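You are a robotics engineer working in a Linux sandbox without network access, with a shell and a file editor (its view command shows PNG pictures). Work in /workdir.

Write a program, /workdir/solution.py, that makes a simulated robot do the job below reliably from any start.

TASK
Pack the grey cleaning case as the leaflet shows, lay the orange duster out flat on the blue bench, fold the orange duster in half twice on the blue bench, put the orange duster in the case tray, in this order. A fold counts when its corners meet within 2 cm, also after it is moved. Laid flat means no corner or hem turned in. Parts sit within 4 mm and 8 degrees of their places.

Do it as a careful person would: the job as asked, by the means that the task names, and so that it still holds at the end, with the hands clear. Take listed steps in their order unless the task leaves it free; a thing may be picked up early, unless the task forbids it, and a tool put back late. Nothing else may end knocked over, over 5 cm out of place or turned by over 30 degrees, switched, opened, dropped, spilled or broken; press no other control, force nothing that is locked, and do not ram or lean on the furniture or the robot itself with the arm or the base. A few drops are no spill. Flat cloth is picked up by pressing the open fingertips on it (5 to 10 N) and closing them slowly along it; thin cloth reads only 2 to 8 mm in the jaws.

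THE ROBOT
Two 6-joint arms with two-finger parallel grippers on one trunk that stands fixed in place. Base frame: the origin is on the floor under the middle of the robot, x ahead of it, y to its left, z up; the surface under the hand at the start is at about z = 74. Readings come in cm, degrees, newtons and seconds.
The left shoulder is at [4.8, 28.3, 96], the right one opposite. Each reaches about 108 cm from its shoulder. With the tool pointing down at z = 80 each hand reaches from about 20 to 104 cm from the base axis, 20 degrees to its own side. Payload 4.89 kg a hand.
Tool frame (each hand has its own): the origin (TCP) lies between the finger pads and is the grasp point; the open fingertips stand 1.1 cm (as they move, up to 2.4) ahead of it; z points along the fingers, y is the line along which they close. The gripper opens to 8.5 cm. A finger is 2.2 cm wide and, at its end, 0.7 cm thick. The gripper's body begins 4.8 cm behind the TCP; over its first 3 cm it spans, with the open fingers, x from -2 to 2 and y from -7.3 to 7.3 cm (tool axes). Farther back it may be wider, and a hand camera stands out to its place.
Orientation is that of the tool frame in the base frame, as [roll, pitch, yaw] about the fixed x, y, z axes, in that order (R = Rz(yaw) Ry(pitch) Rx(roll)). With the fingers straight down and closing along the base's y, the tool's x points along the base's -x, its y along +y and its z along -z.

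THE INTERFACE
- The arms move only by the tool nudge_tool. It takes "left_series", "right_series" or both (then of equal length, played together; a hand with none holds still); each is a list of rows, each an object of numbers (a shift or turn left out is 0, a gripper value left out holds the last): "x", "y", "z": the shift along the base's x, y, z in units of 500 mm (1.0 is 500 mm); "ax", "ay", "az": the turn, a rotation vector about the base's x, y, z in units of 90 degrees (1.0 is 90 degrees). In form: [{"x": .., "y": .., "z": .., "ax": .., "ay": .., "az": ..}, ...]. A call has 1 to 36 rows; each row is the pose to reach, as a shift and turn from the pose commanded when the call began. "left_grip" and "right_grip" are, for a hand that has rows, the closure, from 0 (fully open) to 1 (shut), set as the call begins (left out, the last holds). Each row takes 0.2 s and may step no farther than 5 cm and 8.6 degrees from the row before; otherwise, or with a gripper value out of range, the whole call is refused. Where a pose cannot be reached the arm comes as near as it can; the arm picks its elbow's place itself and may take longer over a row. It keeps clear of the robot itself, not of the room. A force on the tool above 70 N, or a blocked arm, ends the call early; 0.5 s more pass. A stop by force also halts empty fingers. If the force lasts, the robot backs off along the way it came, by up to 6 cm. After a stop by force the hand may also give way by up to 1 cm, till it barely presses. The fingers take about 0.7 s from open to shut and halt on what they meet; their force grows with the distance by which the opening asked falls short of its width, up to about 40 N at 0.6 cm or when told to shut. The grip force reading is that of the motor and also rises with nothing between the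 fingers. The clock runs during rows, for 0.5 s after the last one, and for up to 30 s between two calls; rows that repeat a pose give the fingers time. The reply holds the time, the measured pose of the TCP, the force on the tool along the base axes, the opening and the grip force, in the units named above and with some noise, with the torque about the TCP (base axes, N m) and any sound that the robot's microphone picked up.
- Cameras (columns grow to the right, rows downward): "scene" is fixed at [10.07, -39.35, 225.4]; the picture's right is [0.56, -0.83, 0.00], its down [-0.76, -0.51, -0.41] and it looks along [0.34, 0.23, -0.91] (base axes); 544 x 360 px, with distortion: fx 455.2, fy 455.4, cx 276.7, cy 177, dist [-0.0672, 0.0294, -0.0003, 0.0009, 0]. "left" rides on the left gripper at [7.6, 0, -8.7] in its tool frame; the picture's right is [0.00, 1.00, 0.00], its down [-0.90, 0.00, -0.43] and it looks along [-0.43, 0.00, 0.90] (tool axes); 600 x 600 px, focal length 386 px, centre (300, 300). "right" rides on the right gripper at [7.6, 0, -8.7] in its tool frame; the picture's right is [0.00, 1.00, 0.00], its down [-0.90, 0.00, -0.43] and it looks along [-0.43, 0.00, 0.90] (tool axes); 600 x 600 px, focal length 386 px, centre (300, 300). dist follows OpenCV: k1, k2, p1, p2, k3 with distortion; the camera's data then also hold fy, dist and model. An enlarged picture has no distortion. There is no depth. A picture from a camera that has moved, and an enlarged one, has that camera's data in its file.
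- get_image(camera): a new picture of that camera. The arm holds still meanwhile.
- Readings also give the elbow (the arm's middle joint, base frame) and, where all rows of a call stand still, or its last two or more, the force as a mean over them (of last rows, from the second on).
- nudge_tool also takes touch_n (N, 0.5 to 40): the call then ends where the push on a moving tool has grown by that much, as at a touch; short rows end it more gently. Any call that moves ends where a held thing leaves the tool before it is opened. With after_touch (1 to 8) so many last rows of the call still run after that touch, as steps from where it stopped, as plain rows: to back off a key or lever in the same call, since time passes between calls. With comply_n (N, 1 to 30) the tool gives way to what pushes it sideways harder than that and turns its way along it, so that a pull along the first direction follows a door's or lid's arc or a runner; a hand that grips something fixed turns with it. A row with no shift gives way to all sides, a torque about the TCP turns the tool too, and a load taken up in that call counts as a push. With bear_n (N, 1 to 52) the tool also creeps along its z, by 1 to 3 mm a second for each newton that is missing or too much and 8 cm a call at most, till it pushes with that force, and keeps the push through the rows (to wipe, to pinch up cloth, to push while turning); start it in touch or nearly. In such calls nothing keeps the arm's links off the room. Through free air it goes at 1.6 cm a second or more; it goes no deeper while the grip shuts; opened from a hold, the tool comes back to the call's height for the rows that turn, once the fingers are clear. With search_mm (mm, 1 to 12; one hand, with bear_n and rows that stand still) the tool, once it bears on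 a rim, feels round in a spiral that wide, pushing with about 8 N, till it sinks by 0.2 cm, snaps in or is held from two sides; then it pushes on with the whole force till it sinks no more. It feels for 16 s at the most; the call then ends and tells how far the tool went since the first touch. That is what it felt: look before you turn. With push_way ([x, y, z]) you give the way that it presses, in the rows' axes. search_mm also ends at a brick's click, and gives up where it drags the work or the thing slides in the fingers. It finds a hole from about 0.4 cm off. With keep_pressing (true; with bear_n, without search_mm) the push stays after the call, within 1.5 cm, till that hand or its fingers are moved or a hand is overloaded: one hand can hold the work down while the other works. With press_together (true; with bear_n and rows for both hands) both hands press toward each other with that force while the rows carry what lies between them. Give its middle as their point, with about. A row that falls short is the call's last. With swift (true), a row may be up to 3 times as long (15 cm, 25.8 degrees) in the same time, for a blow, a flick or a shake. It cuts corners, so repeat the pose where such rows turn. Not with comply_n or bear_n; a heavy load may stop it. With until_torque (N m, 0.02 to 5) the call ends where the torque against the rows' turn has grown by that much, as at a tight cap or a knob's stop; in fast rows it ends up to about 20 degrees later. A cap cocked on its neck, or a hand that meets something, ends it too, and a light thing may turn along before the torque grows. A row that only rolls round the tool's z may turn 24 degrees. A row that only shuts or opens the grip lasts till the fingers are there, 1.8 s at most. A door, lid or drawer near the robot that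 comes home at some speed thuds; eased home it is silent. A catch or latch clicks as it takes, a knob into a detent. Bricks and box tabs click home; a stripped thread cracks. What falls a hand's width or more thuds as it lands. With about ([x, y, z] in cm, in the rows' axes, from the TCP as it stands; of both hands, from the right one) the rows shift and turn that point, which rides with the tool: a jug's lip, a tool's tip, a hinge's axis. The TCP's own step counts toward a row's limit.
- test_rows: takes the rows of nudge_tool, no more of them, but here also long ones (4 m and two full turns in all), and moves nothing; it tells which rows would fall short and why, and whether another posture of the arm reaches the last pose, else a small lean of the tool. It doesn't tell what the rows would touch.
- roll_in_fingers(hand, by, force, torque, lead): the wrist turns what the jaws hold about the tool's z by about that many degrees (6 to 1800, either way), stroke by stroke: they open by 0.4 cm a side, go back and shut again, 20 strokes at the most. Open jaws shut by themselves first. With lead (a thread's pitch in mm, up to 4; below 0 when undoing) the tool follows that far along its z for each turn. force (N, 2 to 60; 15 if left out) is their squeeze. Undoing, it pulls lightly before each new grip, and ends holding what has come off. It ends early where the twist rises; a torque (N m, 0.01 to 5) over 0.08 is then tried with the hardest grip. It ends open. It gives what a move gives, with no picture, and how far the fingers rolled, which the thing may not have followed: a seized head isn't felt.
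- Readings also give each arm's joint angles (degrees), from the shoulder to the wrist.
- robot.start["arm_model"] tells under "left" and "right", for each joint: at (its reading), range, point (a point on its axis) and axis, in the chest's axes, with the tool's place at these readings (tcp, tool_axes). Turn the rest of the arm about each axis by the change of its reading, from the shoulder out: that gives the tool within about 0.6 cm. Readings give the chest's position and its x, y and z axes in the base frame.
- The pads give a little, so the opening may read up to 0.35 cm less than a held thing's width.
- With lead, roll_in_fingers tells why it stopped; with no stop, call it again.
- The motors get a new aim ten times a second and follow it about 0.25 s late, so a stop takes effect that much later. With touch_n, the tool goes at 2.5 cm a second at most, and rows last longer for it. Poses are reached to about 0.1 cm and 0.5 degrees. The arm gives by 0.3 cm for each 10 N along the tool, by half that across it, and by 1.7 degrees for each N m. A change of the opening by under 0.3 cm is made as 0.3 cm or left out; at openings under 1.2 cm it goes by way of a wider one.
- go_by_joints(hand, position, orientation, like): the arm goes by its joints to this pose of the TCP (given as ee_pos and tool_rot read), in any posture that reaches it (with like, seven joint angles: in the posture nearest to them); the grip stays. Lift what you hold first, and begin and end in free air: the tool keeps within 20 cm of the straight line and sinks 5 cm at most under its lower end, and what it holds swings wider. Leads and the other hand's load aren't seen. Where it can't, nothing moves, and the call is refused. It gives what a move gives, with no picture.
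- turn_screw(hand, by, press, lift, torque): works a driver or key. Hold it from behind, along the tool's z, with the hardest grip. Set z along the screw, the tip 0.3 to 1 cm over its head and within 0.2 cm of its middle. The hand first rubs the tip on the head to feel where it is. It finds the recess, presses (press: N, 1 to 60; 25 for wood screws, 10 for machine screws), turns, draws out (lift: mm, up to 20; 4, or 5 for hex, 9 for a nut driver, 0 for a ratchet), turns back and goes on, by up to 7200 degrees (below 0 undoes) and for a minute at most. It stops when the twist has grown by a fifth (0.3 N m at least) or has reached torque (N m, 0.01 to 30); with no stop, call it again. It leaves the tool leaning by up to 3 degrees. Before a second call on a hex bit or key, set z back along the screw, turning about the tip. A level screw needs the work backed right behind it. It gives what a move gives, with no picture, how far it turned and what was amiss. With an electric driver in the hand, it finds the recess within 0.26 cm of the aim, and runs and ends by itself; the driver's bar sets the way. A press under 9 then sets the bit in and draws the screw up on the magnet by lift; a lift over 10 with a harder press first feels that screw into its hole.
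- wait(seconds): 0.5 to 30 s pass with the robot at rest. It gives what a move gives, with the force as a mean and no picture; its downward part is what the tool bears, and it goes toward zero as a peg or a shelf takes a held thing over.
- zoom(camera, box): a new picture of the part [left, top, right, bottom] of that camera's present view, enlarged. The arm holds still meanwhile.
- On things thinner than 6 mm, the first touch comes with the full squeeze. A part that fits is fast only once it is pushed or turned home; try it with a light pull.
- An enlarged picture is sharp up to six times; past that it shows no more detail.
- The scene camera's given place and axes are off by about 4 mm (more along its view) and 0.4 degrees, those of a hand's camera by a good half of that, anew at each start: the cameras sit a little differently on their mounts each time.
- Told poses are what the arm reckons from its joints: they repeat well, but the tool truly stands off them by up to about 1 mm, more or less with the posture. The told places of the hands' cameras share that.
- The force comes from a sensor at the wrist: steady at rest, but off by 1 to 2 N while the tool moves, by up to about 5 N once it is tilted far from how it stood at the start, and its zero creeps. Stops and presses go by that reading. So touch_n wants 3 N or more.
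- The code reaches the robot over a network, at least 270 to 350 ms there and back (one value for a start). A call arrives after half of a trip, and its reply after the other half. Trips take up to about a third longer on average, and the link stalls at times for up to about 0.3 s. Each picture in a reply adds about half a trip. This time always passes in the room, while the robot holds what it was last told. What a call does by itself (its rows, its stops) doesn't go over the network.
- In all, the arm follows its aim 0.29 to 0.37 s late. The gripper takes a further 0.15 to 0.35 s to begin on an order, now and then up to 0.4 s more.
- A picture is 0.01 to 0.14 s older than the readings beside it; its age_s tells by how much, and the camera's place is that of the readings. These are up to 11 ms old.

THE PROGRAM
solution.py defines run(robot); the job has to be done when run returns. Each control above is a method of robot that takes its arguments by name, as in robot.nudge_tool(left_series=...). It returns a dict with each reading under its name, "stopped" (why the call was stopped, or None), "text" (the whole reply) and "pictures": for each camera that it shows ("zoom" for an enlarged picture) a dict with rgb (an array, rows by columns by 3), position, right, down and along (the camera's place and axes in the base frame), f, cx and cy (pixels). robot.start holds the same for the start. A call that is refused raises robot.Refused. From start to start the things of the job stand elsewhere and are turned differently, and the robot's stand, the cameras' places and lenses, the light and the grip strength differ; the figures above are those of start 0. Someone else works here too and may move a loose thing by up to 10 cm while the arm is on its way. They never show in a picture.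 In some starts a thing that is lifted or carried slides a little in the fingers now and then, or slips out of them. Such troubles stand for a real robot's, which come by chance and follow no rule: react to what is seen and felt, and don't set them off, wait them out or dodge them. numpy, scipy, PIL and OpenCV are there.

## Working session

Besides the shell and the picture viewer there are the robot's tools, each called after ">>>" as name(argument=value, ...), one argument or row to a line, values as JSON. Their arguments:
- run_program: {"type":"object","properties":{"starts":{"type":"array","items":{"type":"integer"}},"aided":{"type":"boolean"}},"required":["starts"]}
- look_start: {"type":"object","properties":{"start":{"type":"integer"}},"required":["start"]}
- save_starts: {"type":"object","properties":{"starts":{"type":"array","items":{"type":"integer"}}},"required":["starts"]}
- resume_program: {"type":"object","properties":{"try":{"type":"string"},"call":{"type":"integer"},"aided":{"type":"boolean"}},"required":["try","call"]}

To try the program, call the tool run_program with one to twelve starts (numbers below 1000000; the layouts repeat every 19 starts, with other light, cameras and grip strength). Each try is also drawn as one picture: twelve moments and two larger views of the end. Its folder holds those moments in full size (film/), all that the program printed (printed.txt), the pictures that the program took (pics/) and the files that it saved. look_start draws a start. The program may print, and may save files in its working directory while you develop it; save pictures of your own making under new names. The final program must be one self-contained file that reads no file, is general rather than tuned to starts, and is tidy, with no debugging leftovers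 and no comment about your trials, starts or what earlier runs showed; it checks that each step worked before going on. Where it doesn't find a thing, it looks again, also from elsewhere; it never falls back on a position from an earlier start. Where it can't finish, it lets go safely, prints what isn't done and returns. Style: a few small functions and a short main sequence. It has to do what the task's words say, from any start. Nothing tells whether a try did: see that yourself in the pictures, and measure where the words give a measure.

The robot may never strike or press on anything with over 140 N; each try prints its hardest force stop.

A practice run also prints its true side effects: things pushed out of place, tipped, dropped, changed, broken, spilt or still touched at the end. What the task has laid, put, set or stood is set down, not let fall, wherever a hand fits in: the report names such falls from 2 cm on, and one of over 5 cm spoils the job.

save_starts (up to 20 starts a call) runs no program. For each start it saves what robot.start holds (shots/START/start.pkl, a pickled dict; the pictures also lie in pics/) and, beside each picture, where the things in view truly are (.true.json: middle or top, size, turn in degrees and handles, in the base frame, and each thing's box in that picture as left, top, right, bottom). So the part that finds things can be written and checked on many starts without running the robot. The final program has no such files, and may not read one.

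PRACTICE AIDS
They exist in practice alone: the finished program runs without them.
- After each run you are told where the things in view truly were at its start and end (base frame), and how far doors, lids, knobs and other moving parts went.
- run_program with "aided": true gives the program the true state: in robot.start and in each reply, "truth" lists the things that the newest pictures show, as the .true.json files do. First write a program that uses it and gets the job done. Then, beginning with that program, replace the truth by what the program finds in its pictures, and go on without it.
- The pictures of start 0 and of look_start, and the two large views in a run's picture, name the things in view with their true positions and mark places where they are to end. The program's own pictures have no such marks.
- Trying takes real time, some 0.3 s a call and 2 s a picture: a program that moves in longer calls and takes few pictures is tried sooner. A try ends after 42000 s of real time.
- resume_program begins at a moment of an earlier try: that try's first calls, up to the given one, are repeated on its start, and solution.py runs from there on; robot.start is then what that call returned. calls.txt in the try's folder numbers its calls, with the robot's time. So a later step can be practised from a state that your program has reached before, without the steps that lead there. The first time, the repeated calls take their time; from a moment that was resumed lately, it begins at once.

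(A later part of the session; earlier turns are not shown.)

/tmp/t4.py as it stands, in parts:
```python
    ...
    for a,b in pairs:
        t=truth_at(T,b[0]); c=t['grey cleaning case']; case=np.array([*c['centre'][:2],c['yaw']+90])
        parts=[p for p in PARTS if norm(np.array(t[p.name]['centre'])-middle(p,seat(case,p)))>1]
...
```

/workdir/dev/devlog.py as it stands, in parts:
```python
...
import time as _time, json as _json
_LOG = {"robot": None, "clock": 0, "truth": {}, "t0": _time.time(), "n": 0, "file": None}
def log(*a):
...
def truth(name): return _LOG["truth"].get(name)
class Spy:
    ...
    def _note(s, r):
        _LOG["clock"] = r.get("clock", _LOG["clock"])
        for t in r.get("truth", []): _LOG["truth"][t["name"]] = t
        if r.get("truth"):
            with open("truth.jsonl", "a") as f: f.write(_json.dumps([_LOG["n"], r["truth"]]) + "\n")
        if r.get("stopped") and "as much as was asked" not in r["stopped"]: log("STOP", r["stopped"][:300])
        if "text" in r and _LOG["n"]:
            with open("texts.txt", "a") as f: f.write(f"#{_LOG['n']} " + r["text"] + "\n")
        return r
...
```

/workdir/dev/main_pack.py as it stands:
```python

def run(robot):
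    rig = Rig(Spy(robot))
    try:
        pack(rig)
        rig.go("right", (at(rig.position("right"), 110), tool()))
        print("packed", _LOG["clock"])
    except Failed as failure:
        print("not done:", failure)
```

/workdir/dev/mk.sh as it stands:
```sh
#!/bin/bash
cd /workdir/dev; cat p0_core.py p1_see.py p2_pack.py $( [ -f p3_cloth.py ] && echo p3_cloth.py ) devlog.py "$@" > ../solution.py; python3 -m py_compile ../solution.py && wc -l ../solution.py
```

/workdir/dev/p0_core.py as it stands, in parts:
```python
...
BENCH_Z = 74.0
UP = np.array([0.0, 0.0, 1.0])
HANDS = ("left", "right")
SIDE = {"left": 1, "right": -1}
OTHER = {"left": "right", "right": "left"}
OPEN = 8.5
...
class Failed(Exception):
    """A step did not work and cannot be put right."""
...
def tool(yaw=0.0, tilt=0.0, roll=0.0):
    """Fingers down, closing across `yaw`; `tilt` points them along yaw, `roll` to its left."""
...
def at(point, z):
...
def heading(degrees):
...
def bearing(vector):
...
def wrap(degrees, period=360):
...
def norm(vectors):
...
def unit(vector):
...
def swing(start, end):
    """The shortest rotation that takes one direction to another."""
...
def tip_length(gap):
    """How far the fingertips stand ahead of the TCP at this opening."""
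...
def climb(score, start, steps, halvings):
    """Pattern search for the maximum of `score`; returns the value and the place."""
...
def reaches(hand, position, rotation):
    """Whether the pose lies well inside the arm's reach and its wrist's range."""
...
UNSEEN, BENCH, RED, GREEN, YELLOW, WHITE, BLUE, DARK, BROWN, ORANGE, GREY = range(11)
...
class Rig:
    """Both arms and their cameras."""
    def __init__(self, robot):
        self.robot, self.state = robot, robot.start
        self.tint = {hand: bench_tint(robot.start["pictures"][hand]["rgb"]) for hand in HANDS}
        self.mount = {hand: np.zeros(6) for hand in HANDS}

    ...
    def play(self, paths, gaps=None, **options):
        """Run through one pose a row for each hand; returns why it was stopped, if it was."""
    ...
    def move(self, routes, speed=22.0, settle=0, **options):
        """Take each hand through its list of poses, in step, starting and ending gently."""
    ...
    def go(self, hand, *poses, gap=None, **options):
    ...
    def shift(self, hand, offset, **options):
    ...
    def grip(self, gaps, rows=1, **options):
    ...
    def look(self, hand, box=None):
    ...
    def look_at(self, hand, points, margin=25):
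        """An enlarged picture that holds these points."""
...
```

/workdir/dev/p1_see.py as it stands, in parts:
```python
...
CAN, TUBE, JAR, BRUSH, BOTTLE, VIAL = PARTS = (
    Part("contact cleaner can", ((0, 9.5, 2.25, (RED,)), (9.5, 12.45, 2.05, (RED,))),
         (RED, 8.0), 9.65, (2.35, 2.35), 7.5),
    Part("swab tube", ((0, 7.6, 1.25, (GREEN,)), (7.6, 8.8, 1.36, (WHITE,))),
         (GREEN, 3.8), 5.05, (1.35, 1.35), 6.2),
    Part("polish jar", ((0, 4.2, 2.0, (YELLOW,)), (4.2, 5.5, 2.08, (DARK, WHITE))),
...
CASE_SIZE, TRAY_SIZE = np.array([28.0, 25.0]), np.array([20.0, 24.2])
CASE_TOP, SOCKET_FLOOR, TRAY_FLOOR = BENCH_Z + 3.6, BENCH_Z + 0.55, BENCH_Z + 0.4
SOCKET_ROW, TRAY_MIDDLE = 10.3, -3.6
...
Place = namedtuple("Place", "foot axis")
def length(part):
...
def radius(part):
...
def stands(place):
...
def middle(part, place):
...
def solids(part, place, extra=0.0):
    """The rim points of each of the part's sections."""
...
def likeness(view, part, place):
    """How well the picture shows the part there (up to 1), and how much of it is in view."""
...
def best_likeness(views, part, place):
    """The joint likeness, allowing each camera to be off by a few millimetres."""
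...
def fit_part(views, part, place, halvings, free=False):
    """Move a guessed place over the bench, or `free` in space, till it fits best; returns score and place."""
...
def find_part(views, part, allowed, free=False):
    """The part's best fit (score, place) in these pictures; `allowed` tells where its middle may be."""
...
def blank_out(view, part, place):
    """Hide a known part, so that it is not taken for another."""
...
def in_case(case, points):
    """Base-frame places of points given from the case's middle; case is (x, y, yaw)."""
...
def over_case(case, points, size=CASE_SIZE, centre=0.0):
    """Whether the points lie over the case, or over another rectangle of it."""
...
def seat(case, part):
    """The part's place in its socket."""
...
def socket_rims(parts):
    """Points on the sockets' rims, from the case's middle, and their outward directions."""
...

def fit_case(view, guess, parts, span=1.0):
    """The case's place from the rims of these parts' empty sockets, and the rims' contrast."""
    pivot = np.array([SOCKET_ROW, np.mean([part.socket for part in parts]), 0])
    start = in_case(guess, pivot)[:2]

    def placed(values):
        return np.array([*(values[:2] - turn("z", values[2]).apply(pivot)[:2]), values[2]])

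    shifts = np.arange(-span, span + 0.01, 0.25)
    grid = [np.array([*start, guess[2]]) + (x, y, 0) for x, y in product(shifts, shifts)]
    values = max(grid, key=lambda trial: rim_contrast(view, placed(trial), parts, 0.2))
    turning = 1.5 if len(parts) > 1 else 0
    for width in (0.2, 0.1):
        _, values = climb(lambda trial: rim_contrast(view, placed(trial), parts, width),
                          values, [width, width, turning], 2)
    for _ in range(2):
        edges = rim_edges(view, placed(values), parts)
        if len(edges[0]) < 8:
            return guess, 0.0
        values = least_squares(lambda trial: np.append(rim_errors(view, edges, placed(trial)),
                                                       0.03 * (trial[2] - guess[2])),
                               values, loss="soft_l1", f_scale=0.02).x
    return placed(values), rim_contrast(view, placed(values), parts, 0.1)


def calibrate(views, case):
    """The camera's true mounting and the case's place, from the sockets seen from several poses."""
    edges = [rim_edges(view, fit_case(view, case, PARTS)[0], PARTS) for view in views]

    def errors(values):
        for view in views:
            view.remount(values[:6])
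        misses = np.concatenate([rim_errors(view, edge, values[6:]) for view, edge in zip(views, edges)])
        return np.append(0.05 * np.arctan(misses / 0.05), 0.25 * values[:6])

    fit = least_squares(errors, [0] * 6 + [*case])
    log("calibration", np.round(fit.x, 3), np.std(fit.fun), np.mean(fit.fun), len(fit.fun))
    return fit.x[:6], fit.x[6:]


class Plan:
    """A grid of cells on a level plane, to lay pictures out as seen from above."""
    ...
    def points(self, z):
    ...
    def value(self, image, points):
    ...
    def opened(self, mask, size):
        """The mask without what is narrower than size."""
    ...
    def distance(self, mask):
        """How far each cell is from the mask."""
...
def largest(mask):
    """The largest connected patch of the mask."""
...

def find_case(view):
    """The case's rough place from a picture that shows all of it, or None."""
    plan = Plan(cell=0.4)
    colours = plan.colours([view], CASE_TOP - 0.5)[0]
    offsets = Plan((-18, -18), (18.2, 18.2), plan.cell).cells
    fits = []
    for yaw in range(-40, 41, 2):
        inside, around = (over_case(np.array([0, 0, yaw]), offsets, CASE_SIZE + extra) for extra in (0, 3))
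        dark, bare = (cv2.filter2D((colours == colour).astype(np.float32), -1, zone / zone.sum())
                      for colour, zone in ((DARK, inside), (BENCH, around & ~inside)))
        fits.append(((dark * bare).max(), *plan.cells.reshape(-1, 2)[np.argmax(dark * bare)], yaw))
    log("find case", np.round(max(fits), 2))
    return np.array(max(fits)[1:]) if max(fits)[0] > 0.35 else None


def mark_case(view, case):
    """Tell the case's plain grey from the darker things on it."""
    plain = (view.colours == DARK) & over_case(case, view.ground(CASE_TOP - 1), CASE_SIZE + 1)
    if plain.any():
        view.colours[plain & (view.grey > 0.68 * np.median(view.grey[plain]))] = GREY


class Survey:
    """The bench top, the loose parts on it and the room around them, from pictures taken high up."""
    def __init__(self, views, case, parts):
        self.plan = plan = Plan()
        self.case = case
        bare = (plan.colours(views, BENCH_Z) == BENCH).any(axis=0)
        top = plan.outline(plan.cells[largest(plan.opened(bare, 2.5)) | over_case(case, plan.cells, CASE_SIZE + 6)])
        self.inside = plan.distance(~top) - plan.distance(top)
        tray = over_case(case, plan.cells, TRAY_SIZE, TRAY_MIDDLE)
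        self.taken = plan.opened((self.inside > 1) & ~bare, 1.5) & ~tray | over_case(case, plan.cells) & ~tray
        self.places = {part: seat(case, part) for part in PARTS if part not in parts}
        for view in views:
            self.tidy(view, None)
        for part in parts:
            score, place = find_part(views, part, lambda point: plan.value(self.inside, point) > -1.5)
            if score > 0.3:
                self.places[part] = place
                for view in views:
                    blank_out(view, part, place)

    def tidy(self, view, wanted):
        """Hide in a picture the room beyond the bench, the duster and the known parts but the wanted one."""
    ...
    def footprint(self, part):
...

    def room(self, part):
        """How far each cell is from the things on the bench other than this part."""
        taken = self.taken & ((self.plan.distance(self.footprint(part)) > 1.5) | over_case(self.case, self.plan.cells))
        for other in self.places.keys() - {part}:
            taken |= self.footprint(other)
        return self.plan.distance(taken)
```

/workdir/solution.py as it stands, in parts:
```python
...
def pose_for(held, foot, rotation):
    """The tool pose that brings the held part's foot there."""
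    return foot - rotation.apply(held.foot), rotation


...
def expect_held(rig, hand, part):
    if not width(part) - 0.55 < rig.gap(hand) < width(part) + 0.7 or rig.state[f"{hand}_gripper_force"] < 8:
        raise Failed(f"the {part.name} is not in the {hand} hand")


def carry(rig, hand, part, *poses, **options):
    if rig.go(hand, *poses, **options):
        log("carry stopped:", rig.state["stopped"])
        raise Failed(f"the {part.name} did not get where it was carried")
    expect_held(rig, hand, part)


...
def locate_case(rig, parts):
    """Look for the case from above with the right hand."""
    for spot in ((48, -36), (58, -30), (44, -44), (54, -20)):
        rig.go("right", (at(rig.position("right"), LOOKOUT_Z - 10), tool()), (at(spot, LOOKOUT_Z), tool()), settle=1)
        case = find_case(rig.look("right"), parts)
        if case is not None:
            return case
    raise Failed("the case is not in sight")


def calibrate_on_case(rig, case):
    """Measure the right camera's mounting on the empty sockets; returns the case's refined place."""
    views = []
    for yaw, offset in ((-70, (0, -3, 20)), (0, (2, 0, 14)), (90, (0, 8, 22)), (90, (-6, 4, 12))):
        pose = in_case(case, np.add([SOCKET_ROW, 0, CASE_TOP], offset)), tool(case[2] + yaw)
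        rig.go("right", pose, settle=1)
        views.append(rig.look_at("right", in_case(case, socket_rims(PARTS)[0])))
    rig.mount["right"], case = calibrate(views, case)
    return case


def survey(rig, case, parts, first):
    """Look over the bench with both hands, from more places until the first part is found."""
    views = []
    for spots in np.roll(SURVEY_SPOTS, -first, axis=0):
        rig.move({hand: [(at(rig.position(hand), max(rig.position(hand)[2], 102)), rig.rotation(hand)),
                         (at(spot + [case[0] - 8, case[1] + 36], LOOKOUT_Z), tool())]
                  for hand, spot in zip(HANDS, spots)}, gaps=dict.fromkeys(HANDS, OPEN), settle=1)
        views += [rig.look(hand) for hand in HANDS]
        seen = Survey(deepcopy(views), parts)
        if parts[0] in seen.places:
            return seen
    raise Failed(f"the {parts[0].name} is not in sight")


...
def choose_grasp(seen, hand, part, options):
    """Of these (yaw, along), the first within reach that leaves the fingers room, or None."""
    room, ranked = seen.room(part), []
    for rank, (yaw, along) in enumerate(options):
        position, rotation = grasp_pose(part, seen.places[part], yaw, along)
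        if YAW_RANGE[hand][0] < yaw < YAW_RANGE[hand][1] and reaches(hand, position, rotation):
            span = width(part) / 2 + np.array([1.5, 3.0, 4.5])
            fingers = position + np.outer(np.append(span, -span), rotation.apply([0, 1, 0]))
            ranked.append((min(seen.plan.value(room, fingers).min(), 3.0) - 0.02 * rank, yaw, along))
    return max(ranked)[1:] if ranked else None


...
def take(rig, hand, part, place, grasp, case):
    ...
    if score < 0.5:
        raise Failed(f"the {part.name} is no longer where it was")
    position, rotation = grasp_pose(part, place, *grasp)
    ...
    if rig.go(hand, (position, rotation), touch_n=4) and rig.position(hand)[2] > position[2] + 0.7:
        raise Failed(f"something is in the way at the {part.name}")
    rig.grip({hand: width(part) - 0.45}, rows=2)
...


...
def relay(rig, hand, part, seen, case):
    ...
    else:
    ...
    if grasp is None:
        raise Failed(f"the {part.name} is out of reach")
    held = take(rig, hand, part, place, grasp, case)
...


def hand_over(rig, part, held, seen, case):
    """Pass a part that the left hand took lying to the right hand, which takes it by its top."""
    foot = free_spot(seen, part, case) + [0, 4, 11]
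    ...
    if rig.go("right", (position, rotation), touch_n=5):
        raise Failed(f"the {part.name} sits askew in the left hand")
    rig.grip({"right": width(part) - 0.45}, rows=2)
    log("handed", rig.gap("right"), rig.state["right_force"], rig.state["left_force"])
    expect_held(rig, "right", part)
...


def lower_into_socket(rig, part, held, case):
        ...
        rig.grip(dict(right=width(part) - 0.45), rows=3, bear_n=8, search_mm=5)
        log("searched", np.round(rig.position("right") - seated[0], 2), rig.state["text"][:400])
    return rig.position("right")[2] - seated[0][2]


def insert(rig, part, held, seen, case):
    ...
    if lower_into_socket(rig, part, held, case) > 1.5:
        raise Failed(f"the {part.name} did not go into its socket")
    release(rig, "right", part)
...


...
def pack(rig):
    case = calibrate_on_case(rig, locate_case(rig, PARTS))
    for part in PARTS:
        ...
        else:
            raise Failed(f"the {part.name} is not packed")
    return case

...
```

```bash
cd /workdir && python3 - <<'E'
s=open('dev/p1_see.py').read()
a=s.index('def find_case'); b=s.index('def mark_case')
s=s[:a]+'''def find_case(view):
    """The case's rough place from a picture that shows all of it, or None."""
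    plan = Plan(cell=0.4)
    colours = plan.colours([view], CASE_TOP - 1)[0]
    offsets = Plan((-22, -22), (22.2, 22.2), plan.cell).cells
    fits = []
    for yaw in range(-40, 41, 2):
        inside, around = (over_case(np.array([0, 0, yaw]), offsets, CASE_SIZE + extra) for extra in (0.5, 4))
        seen, dark, seen_around, bare = (
            cv2.filter2D(mask.astype(np.float32), -1, zone / zone.sum()) for mask, zone in (
                (colours != UNSEEN, inside), (np.isin(colours, (DARK, GREY)), inside),
                (colours != UNSEEN, around & ~inside), (colours == BENCH, around & ~inside)))
        merit = dark / np.maximum(seen, 0.85) * bare / np.maximum(seen_around, 0.7)
        fits.append((merit.max(), *plan.cells.reshape(-1, 2)[np.argmax(merit)], yaw))
    log("find case", np.round(max(fits), 2))
    return np.array(max(fits)[1:]) if max(fits)[0] > 0.55 else None


'''+s[b:]
s=s.replace("if score > 0.3:","if score > 0.43:")
s=s.replace('''        tray = over_case(case, plan.cells, TRAY_SIZE, TRAY_MIDDLE)
        self.taken = plan.opened((self.inside > 1) & ~bare, 1.5) & ~tray | over_case(case, plan.cells) & ~tray
''','''        self.taken = plan.opened((self.inside > 1) & ~bare & ~over_case(case, plan.cells, CASE_SIZE + 4), 1.5)
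        self.walls = over_case(case, plan.cells) & ~over_case(case, plan.cells, TRAY_SIZE - 0.6, TRAY_MIDDLE)
''')
a=s.index('    def room(')
s=s[:a]+'''    def room(self, part, low=False):
        """How far each cell is from the things other than this part; `low` counts the case's walls too."""
        taken = self.taken & (self.plan.distance(self.footprint(part)) > 1.5) | self.walls & low
        for other in self.places.keys() - {part}:
            taken |= self.footprint(other)
        return self.plan.distance(taken)
'''
s=s.replace('''def fit_case(view, guess, parts, span=1.0):''','''def fit_case(view, guess, parts, span=1.5):''')
open('dev/p1_see.py','w').write(s)
E
cat > dev/p2_pack.py <<'E'

# ---------------------------------------------------------------- packing

TRAVEL_Z = 91.0
LOOKOUT_Z = 116.0
HOVER = 2.7
YAW_RANGE = {"left": (-150, 110), "right": (-110, 150)}
# Lookouts of the left and the right hand, from the case's middle.
SURVEY_SPOTS = (((-8, 66), (-6, 18)), ((2, 46), (4, 4)), ((-18, 80), (-14, 34)), ((16, 74), (12, 36)))


def parked(hand, case):
    return (at([46, 50], LOOKOUT_Z) if hand == "left" else in_case(case, [-5, -3, LOOKOUT_Z])), tool()


def withdraw(rig):
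    """Draw low hands back along their fingers, to above everything on the bench."""
    for hand in HANDS:
        position, rotation = rig.pose(hand)
        if position[2] < TRAVEL_Z + 5:
            back = position - rotation.apply([0, 0, 9])
            rig.go(hand, (back, rotation), (at(back, max(back[2], TRAVEL_Z + 8)), rotation))


def locate_case(rig):
    """Look for the case from above with the right hand."""
    for spot in ((48, -36), (58, -30), (44, -44), (54, -20)):
        rig.go("right", (at(spot, LOOKOUT_Z), tool()), settle=1)
        case = find_case(rig.look("right"))
        if case is not None:
            return case
    raise Failed("the case is not in sight")


def calibrate_on_case(rig, case):
    """Measure the right camera's mounting on the empty sockets; returns the case's refined place."""
    views = []
    for yaw, offset in ((-70, (0, -3, 20)), (0, (2, 0, 14)), (90, (0, 8, 22)), (90, (-6, 4, 12))):
        pose = in_case(case, np.add([SOCKET_ROW, 0, CASE_TOP], offset)), tool(case[2] + yaw)
        rig.go("right", pose, settle=1)
        views.append(rig.look_at("right", in_case(case, socket_rims(PARTS)[0]), 45))
    rig.mount["right"], case = calibrate(views, fit_case(views[2], case, PARTS)[0])
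    return case


def survey(rig, case, parts, first):
    """Look over the bench with both hands, from more places until the first of the parts is found."""
    views = []
    withdraw(rig)
    for spots in np.roll(SURVEY_SPOTS, -first, axis=0):
        rig.move({hand: [(at(case[:2] + spot, LOOKOUT_Z), tool())] for hand, spot in zip(HANDS, spots)},
                 gaps=dict.fromkeys(HANDS, OPEN), settle=1)
        views += [rig.look(hand) for hand in HANDS]
        found = find_case(views[-1]) if spots[1][1] < 20 else None
        if found is not None and norm(found[:2] - case[:2]) > 2:
            case = found
        seen = Survey(deepcopy(views), case, parts)
        if parts[0] in seen.places:
            return seen
    raise Failed(f"the {parts[0].name} is not in sight")


def grasp_pose(part, place, yaw, along):
    """The tool pose that takes a standing part by its top, or a lying one `along` from its foot."""
    if stands(place):
        rotation, tips = swing(UP, place.axis) * tool(yaw), place.foot + part.hold * place.axis
    else:
        flat = bearing(place.axis)
        rotation = swing(heading(flat), place.axis) * tool(yaw + wrap(flat - yaw, 180))
        tips = place.foot + along * place.axis + rotation.apply([0, 0, min(radius(part) - 0.25, 1.2)])
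    return tips - rotation.apply([0, 0, tip_length(2 * radius(part))]), rotation


def overhead(point, yaw):
    """The tool pose that has the camera straight above the point."""
    return at(point + 7.6 * heading(yaw), TRAVEL_Z), tool(yaw)


def choose_grasp(seen, hand, part, options):
    """Of these (yaw, along), the first within reach that leaves the fingers room, or None."""
    place, ranked = seen.places[part], []
    room = seen.room(part, low=not stands(place))
    for rank, (yaw, along) in enumerate(options):
        position, rotation = grasp_pose(part, place, yaw, along)
        span = radius(part) + np.array([0.8, 1.5, 3.0, 4.5])
        gaps = seen.plan.value(room, position + np.outer([span, -span], rotation.apply([0, 1, 0]))).reshape(2, 4)
        if (YAW_RANGE[hand][0] < yaw < YAW_RANGE[hand][1] and reaches(hand, position, rotation)
                and reaches(hand, *overhead(middle(part, place), yaw)) and gaps[:, :2].min() > 0.6):
            ranked.append((min(gaps.min(), 3.0) - 0.02 * rank, yaw, along))
    return max(ranked)[1:] if ranked else None


def free_spot(seen, part):
    """A clear spot on the bench near the case that both hands reach."""
    room = np.minimum(seen.room(part, low=True), seen.inside + 2) * ~over_case(seen.case, seen.plan.cells)
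    spots = seen.plan.points(BENCH_Z)[::4, ::4].reshape(-1, 3)
    merit = np.minimum(room[::4, ::4].ravel(), 10) - 0.1 * norm(spots - in_case(seen.case, [0, 22, BENCH_Z]))
    return next(spot for spot in spots[np.argsort(-merit)]
                if all(reaches(hand, spot + 3 * UP, tool()) for hand in HANDS))


def holds_part(rig, hand):
    return hand in rig.held and 0.7 < rig.gap(hand) < 5


def hold(rig, hand, part, place):
    """Shut the fingers on a part at this place, and note how it sits in them."""
    rig.grip({hand: 0}, rows=2)
    position, rotation = rig.pose(hand)
    rig.held[hand] = Place(rotation.inv().apply(place.foot - position), rotation.inv().apply(place.axis))
    log("gripped", rig.gap(hand), rig.state[f"{hand}_gripper_force"])
    if not holds_part(rig, hand):
        raise Failed(f"the {hand} hand missed the {part.name}")


def held_place(rig, hand):
    position, rotation = rig.pose(hand)
    return Place(position + rotation.apply(rig.held[hand].foot), rotation.apply(rig.held[hand].axis))


def with_foot_at(rig, hand, foot, rotation):
    """The tool pose that brings the held part's foot there."""
    return foot - rotation.apply(rig.held[hand].foot), rotation


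def carry(rig, hand, part, *feet, rotation=None, **options):
    """Take the held part's foot through these points."""
    rotation = rig.rotation(hand) if rotation is None else rotation
    stopped = rig.go(hand, *(with_foot_at(rig, hand, foot, rotation) for foot in feet), **options)
    if not holds_part(rig, hand) or stopped and "touch_n" not in options:
        raise Failed(f"the {part.name} did not get where it was carried")


def transport(rig, hand, part, seen, feet, rotation):
    """Lift the held part and take its foot through these points, as low as the way allows."""
    start = held_place(rig, hand)
    way = np.linspace(start.foot, feet[0], 40)
    clear = seen.plan.value(seen.room(part), way).min() > (5.5 if stands(start) else 12)
    over_the_case = over_case(seen.case, way, CASE_SIZE + 8).any()
    level = max(feet[0][2], BENCH_Z + (4 if clear else 11) + 3 * over_the_case)
    poses = [with_foot_at(rig, hand, at(start.foot, level), rig.rotation(hand))]
    poses += [with_foot_at(rig, hand, foot, rotation) for foot in (at(feet[0], level), *feet)]
    if rig.go(hand, *poses, settle=1) or not holds_part(rig, hand):
        raise Failed(f"the {part.name} did not get where it was carried")


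def release(rig, hand, part):
    rig.grip({hand: 2 * radius(part) + 1.6}, rows=2)
    del rig.held[hand]
    rig.shift(hand, rig.rotation(hand).apply([0, 0, -10]))


def set_down(rig, hand, part, seen):
    """Put the held part on a clear spot; a lying part ends with its top toward the right."""
    spot, axis = free_spot(seen, part), rig.held[hand].axis
    if axis[2] > -0.7:
        rotation = tool(90 * np.sign(axis[0]))
        spot = spot + radius(part) * UP - rotation.apply(axis) * length(part) / 2
    else:
        rotation = tool(30, 60) if part is BRUSH else tool()
    transport(rig, hand, part, seen, [spot + HOVER * UP], rotation)
    carry(rig, hand, part, spot - 0.8 * UP, touch_n=3.5)
    release(rig, hand, part)


def take(rig, hand, part, seen, grasp):
    """Look closely at the part and grip it where it rests."""
    place = seen.places[part]
    position, rotation = overhead(middle(part, place), grasp[0])
    rig.move({hand: [(position + 10 * UP, rotation), (position, rotation)],
              OTHER[hand]: [parked(OTHER[hand], seen.case)] * 2}, settle=1)
    view = seen.tidy(rig.look_at(hand, np.concatenate(solids(part, place)), 45), part)
    score, place = fit_part([view], part, place, 6)
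    log(f"close look {part.name} {score:.2f}", np.round([*middle(part, place), bearing(place.axis)], 2))
    if score < 0.4:
        raise Failed(f"the {part.name} is no longer where it was")
    position, rotation = grasp_pose(part, place, *grasp)
    depth = length(part) - part.hold if stands(place) else 2 * radius(part)
    clear = position - rotation.apply([0, 0, depth + 1])
    rig.go(hand, (at(clear, max(clear[2], TRAVEL_Z - 2)), rotation), (clear, rotation),
           gap=2 * radius(part) + 1.8, settle=2)
    if rig.go(hand, (position, rotation), touch_n=4) and norm(rig.position(hand) - position) > 0.9:
        raise Failed(f"something is in the way at the {part.name}")
    hold(rig, hand, part, place)
    if part is BRUSH and not stands(place) and rig.gap(hand) > 1.4:
        hold(rig, hand, part, Place(place.foot - 0.2 * UP, place.axis))


def inspect(rig, hand, part, seen):
    """Find the part's place in space from two close pictures, as it may lean or lie on something."""
    centre, views = middle(part, seen.places[part]), []
    rig.go(OTHER[hand], parked(OTHER[hand], seen.case))
    for offset in ([-10, 0, 7], [0, 8 * np.sign(-centre[1]), 7]):
        position, rotation = overhead(centre, 0)
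        rig.go(hand, (position + offset, rotation), settle=1)
        views.append(seen.tidy(rig.look(hand), part))
    score, place = find_part(views, part, lambda point: norm(point - centre) < 12, free=True)
    if score < 0.35:
        raise Failed(f"the {part.name} is no longer where it was")
    if place.axis[2] > 0.99 or abs(place.axis[2]) < 0.12:
        axis = UP if stands(place) else heading(bearing(place.axis))
        place = Place(middle(part, place) - axis * length(part) / 2, axis)
    seen.places[part] = place


def drag_clear(rig, hand, part, seen):
    """Draw a lying part away from what it lies against, with the fingertips on it."""
    place = seen.places[part]
    top = middle(part, place) + (radius(part) + tip_length(0)) * UP
    across = unit(np.cross(UP, place.axis))
    way = max((across, -across), key=lambda way: seen.plan.value(seen.room(part, low=True), top + 2.5 * way))
    rotation = tool(wrap(bearing(across), 180))
    rig.go(hand, (at(top, TRAVEL_Z + 4), rotation), (top + 2 * UP, rotation), gap=0)
    rig.go(hand, (top - UP, rotation), touch_n=3)
    rig.shift(hand, 4 * way, speed=4, bear_n=3)


def relay(rig, part, seen):
    """Move the part to where it can be taken better."""
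    place = seen.places[part]
    if stands(place):
        options = [(yaw, 0) for yaw in sorted(range(-90, 91, 15), key=abs)]
    else:
        options = [(wrap(bearing(place.axis) + flip), length(part) * share)
                   for share in (0.45, 0.3, 0.6, 0.15, 0.7) for flip in (0, 180)]
    for hand in HANDS:
        grasp = choose_grasp(seen, hand, part, options)
        if grasp:
            take(rig, hand, part, seen, grasp)
            return set_down(rig, hand, part, seen)
    if stands(place):
        raise Failed(f"the {part.name} is out of reach")
    drag_clear(rig, nearer_hand(middle(part, place)), part, seen)


def nearer_hand(point):
    return "left" if point[1] > 0 else "right"


def hand_over(rig, part, seen):
    """Pass a part that the left hand took lying to the right hand, which takes it by its top."""
    foot = free_spot(seen, part) + [0, 4, 11]
    transport(rig, "left", part, seen, [foot], tool(-90))
    axis, rotation = tool(90, 45).apply(-UP), tool(90, 45)
    rig.move({"left": [with_foot_at(rig, "left", foot, tool(-90, 45))],
              "right": [(foot + (length(part) + 8) * axis, rotation)]}, gaps={"right": 2 * radius(part) + 2.4})
    if not holds_part(rig, "left"):
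        raise Failed(f"the {part.name} slipped out of the left hand")
    place = held_place(rig, "left")
    position = place.foot + place.axis * (part.hold + tip_length(2 * radius(part)))
    rig.go("right", (position + (length(part) - part.hold + 1) * axis, rotation), settle=1)
    if rig.go("right", (position, rotation), touch_n=5):
        raise Failed(f"the {part.name} sits askew in the left hand")
    hold(rig, "right", part, place)
    release(rig, "left", part)
    foot = held_place(rig, "right").foot
    rig.move({"left": [parked("left", seen.case)], "right": [with_foot_at(rig, "right", foot, tool(90))]})


def check_hold(rig, view, part):
    """Correct how the part sits in the right hand, if the picture shows that it has slid."""
    place, rotation = held_place(rig, "right"), rig.rotation("right")

    def slid(values):
        return Place(place.foot + rotation.apply([values[0], 0, values[1]]), place.axis)

    def score(values):
        return likeness(view, part, slid(values))[0]

    start = max(product((-0.5, 0, 0.5), (0, 0.7, 1.4, 2.1)), key=score)
    best, values = climb(score, start, [0.25, 0.35], 4)
    log(f"in hand {score([0, 0]):.2f} -> {best:.2f}", np.round(values, 2), "true",
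        truth(part.name) and np.round(rotation.inv().apply(truth(part.name)["centre"] - middle(part, place)), 2),
        truth(part.name) and truth(part.name)["tilt"])
    if best > score([0, 0]) + 0.08:
        rig.held["right"] = Place(rig.held["right"].foot + [values[0], 0, values[1]], rig.held["right"].axis)
    blank_out(view, part, slid(values))


def insert(rig, part, seen):
    """Carry the part over its socket, look again and seat it; returns the case's place."""
    case = seen.case
    yaw = 0 if part is BRUSH and rig.gap("right") > 1.4 else 90
    way = [(SOCKET_ROW - 7, 18), (SOCKET_ROW - 7, part.socket), (SOCKET_ROW, part.socket)]
    way = way[over_case(case, held_place(rig, "right").foot):] if False else way[int(over_case(case, held_place(rig, "right").foot)):]
    transport(rig, "right", part, seen, [in_case(case, [*point, CASE_TOP + HOVER]) for point in way],
              tool(yaw + case[2]))
    view = seen.tidy(rig.look("right"), part)
    check_hold(rig, view, part)
    case, contrast = fit_case(view, case, PARTS[PARTS.index(part):][:3])
    log("case", np.round(case, 2), round(contrast, 2), truth("grey cleaning case") and truth("grey cleaning case")["centre"])
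    foot = seat(case, part).foot
    carry(rig, "right", part, at(foot, CASE_TOP + HOVER - 0.4), rotation=tool(yaw + case[2]), settle=1)
    carry(rig, "right", part, foot - 0.8 * UP, rotation=tool(yaw + case[2]), touch_n=4)
    short = held_place(rig, "right").foot[2] - SOCKET_FLOOR
    log("lowered", np.round(held_place(rig, "right").foot - foot, 2), rig.state["right_force"])
    if short > 1.5:
        rig.grip({"right": 0}, rows=3, bear_n=8, search_mm=6)
        log("searched", np.round(held_place(rig, "right").foot - foot, 2))
        if held_place(rig, "right").foot[2] - SOCKET_FLOOR > max(2.0, short - 2.0):
            raise Failed(f"the {part.name} did not go into its socket")
    release(rig, "right", part)
    view = seen.tidy(rig.look("right"), part)
    log("seated", *(f"{best_likeness([view], part, Place(foot + more * UP, UP)):.2f}" for more in (0, 3)))
    return case


def pack_part(rig, part, seen, careful):
    """One step toward packing the part; returns the case's place once the part is in."""
    if careful or over_case(seen.case, middle(part, seen.places[part]), CASE_SIZE + 4):
        inspect(rig, nearer_hand(seen.places[part].foot), part, seen)
    place = seen.places[part]
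    if stands(place):
        hand, options = "right", [(yaw, 0) for yaw in sorted(range(-45, 140, 15), key=lambda yaw: abs(yaw - 85))]
    else:
        hand, options = "left", [(bearing(place.axis), along) for along in (2.5, 1.5, 3.5) if along < part.hold - 1.9]
    grasp = choose_grasp(seen, hand, part, options)
    log("grasp", hand, grasp)
    if grasp is None:
        return relay(rig, part, seen)
    take(rig, hand, part, seen, grasp)
    if hand == "left":
        hand_over(rig, part, seen)
    return insert(rig, part, seen)


def put_back(rig, part, seen):
    """After a failed step: set down the part, if a hand still holds it."""
    for hand in ("right", "left"):
        if holds_part(rig, hand):
            try:
                set_down(rig, hand, part, seen)
            except Failed:
                pass
    rig.held.clear()


def pack(rig):
    """Put the parts in their sockets in the leaflet's order; returns the case's place."""
    case = calibrate_on_case(rig, locate_case(rig))
    for index, part in enumerate(PARTS):
        failures = 0
        for _ in range(12):
            seen = survey(rig, case, PARTS[index:], failures // 2)
            try:
                packed = pack_part(rig, part, seen, failures % 3 == 2)
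            except Failed as failure:
                log("FAILED:", failure, rig.gap("left"), rig.gap("right"))
                put_back(rig, part, seen)
                packed, failures = None, failures + 1
            case = seen.case if packed is None else packed
            if packed is not None:
                break
        else:
            raise Failed(f"the {part.name} is not packed")
    return case
E
sed -i 's/    way = way\[over_case.* if False else /    way = /' dev/p2_pack.py
sed -i 's/        self.mount = {hand: np.zeros(6) for hand in HANDS}/&\n        self.held = {}/' dev/p0_core.py
python3 - <<'E'
s=open('/workdir/dev/devlog.py').read()
s=s.replace('''log("STOP", r["stopped"][:300])''','''log("STOP", r["stopped"].split(";")[0][:200])''')
s=s.replace("_LOG = {","np.set_printoptions(suppress=True, linewidth=200)\n_LOG = {")
open('/workdir/dev/devlog.py','w').write(s)
E
grep -n "way = way" dev/p2_pack.py; dev/mk.sh main_pack.py; python3 -m pyflakes solution.py 2>/dev/null | head; python3 /tmp/t4.py 005 4 1 | head -3
```

```text
285:    way = way[int(over_case(case, held_place(rig, "right").foot)):]
1025 ../solution.py
4 [ 53.2 -29.    2. ]
1 13 can 0.75 tub 0.91 jar 0.75 bru 0.75 bot 0.73 via 0.57 | case [0.3 1.6 2. ] 1.9s
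1 29 tub 0.90 jar 0.74 bru 0.76 bot 0.71 via 0.58 | case [-0.1  2.4  4. ] 1.6s
```

```bash
cd /workdir && python3 - <<'E'
s=open('dev/p2_pack.py').read()
s=s.replace('''def locate_case(rig):
    """Look for the case from above with the right hand."""''','''def locate_case(rig, empty):
    """Look for the case from above with the right hand; the sockets of these parts are empty."""''')
s=s.replace('''        case = find_case(rig.look("right"))
        if case is not None:
            return case
''','''        view = rig.look("right")
        case = find_case(view)
        if case is not None:
            return fit_case(view, case, empty)[0] if empty else case
''')
s=s.replace("calibrate(views, fit_case(views[2], case, PARTS)[0])","calibrate(views, case)")
s=s.replace('''        if found is not None and norm(found[:2] - case[:2]) > 2:
            case = found
''','''        if found is not None and norm(found[:2] - case[:2]) > 2:
            case = locate_case(rig, parts)
''').replace("locate_case(rig))","locate_case(rig, PARTS))")
open('dev/p2_pack.py','w').write(s)
E
cat > dev/x1.py <<'E'

def cloth_truth(tag):
    t = truth("orange duster")
    c = np.array(t["own_corners"])
    log(tag, c.tolist(), "open", t["lies_open"], "top", t["top_z"], "sides", np.round(norm(c - np.roll(c, 1, 0)), 1), "diag", np.round(norm(c[:2] - c[2:]), 1))
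    return c


def see_duster(rig, centre, case):
    rig.move({"left": [(at(centre + [-4, 0, 0], 120), tool())], "right": [parked("right", case)]}, gaps=dict.fromkeys(HANDS, OPEN), speed=24)
    view = rig.look("left")
    plan = Plan(cell=0.25)
    mask = largest(plan.opened(plan.colours([view], BENCH_Z + 0.3)[0] == ORANGE, 0.7))
    contour = max(cv2.findContours(mask.astype(np.uint8), cv2.RETR_EXTERNAL, cv2.CHAIN_APPROX_NONE)[0], key=len)[:, 0]
    log("area", mask.sum() / 16)
    return plan.points(BENCH_Z)[contour[:, 1], contour[:, 0]], plan.points(BENCH_Z)[mask].mean(axis=0)


def pinch(rig, spots, gap=4.0):
    pose = lambda z: {h: [(at(p, z + tip_length(gap)), tool(y))] for h, (p, y) in spots.items()}
    rig.move({h: pose(86)[h] + pose(76)[h] for h in spots}, gaps=dict.fromkeys(spots, gap), speed=24)
    rig.move(pose(74.5), touch_n=8)
    rig.play({h: [rig.pose(h)] * 3 for h in spots}, bear_n=7)
    log("pressed", [(round(rig.position(h)[2] - tip_length(gap), 2), rig.state[h + "_force"][2]) for h in spots])
    rig.grip(dict.fromkeys(spots, 0), rows=3, bear_n=7)
    log("pinched", [(rig.gap(h), round(rig.position(h)[2] - 2.4, 2)) for h in spots])


def unpinch(rig, hands):
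    rig.play({h: [rig.pose(h)] * 2 for h in hands}, bear_n=3)
    rig.grip(dict.fromkeys(hands, 4.5), rows=2)
    rig.move({h: [(rig.position(h) + 12 * UP, rig.rotation(h))] for h in hands})


def closing_yaw(direction, prefer=0):
    return prefer + wrap(bearing(direction) - 90 - prefer, 180)


def cloth_test(rig, case):
    near = case[0] - 17.5
    home = np.array([near + 20, max(case[1] + 40, 5), BENCH_Z])
    withdraw(rig)
    outline, centre = see_duster(rig, np.array([near + 28, case[1] + 63, BENCH_Z]), case)
    cloth_truth("heap")
    tip = outline[np.argmax(norm(outline - centre))]
    inward = unit(centre - tip)
    log("tip", tip)
    pinch(rig, {"left": (tip + 2.8 * inward, closing_yaw(inward))})
    rig.go("left", (at(centre, 100), rig.rotation("left")), (at(home + [0, 20, 0], 120), tool()), settle=3)
    rig.look("left")
    c = cloth_truth("hanging")
    side = norm(c[:2] - c[2:]).max() / 1.41
    drop = rig.position("left")[2] - c[:, 2].min()
    rig.go("left", (at(home + [0, 14, 0], 74 + drop - 3), tool()), (at(home + [0, -18, 0], 77.5), tool()))
    unpinch(rig, ["left"])
    for _ in range(2):
        outline, centre = see_duster(rig, home, case)
        c = cloth_truth("laid")
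        shown = [norm((outline - k)[:, :2]).min() for k in c]
        log("corner to outline", np.round(shown, 1))
        i = min(range(4), key=lambda i: shown[i] + shown[i - 1] + 0.05 * abs(c[i, 0] - c[i - 1, 0]))
        pair = sorted((c[i], c[i - 1]), key=lambda p: -p[1])
        spots = {}
        for h, p in zip(HANDS, pair):
            close = outline[norm((outline - p)[:, :2]) < 5]
            inward = unit(at(close.mean(axis=0) - p, 0) if len(close) and norm((close.mean(axis=0) - p)[:2]) > 0.8 else at(centre - p, 0))
            spots[h] = p + 2.8 * inward, closing_yaw(inward, 45 * SIDE[h])
        log("pair", i, spots)
        pinch(rig, spots)
        half = (side - 5) / 2
        at_x = lambda x, z: {h: (np.array([x, home[1] + SIDE[h] * half, z]), tool(45 * SIDE[h])) for h in HANDS}
        rig.move({h: [(rig.position(h) + 12 * UP, rig.rotation(h)), at_x(home[0] + 14, 74 + side + 6)[h]] for h in HANDS}, settle=2)
        rig.robot.get_image(camera="scene")
        cloth_truth("spread")
        log("forces", rig.state["left_force"], rig.state["right_force"], rig.gap("left"), rig.gap("right"))
        rig.move({h: [at_x(home[0] + 9, 74 + side - 2)[h], at_x(home[0] - 14, 77.2)[h]] for h in HANDS}, speed=15)
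        unpinch(rig, HANDS)
    see_duster(rig, home, case)
    cloth_truth("end")


def run(robot):
    rig = Rig(Spy(robot))
    try:
        case = pack(rig)
        print("packed", _LOG["clock"])
        cloth_test(rig, case)
    except Failed as failure:
        print("not done:", failure)
E
dev/mk.sh x1.py
```

```text
1106 ../solution.py
```

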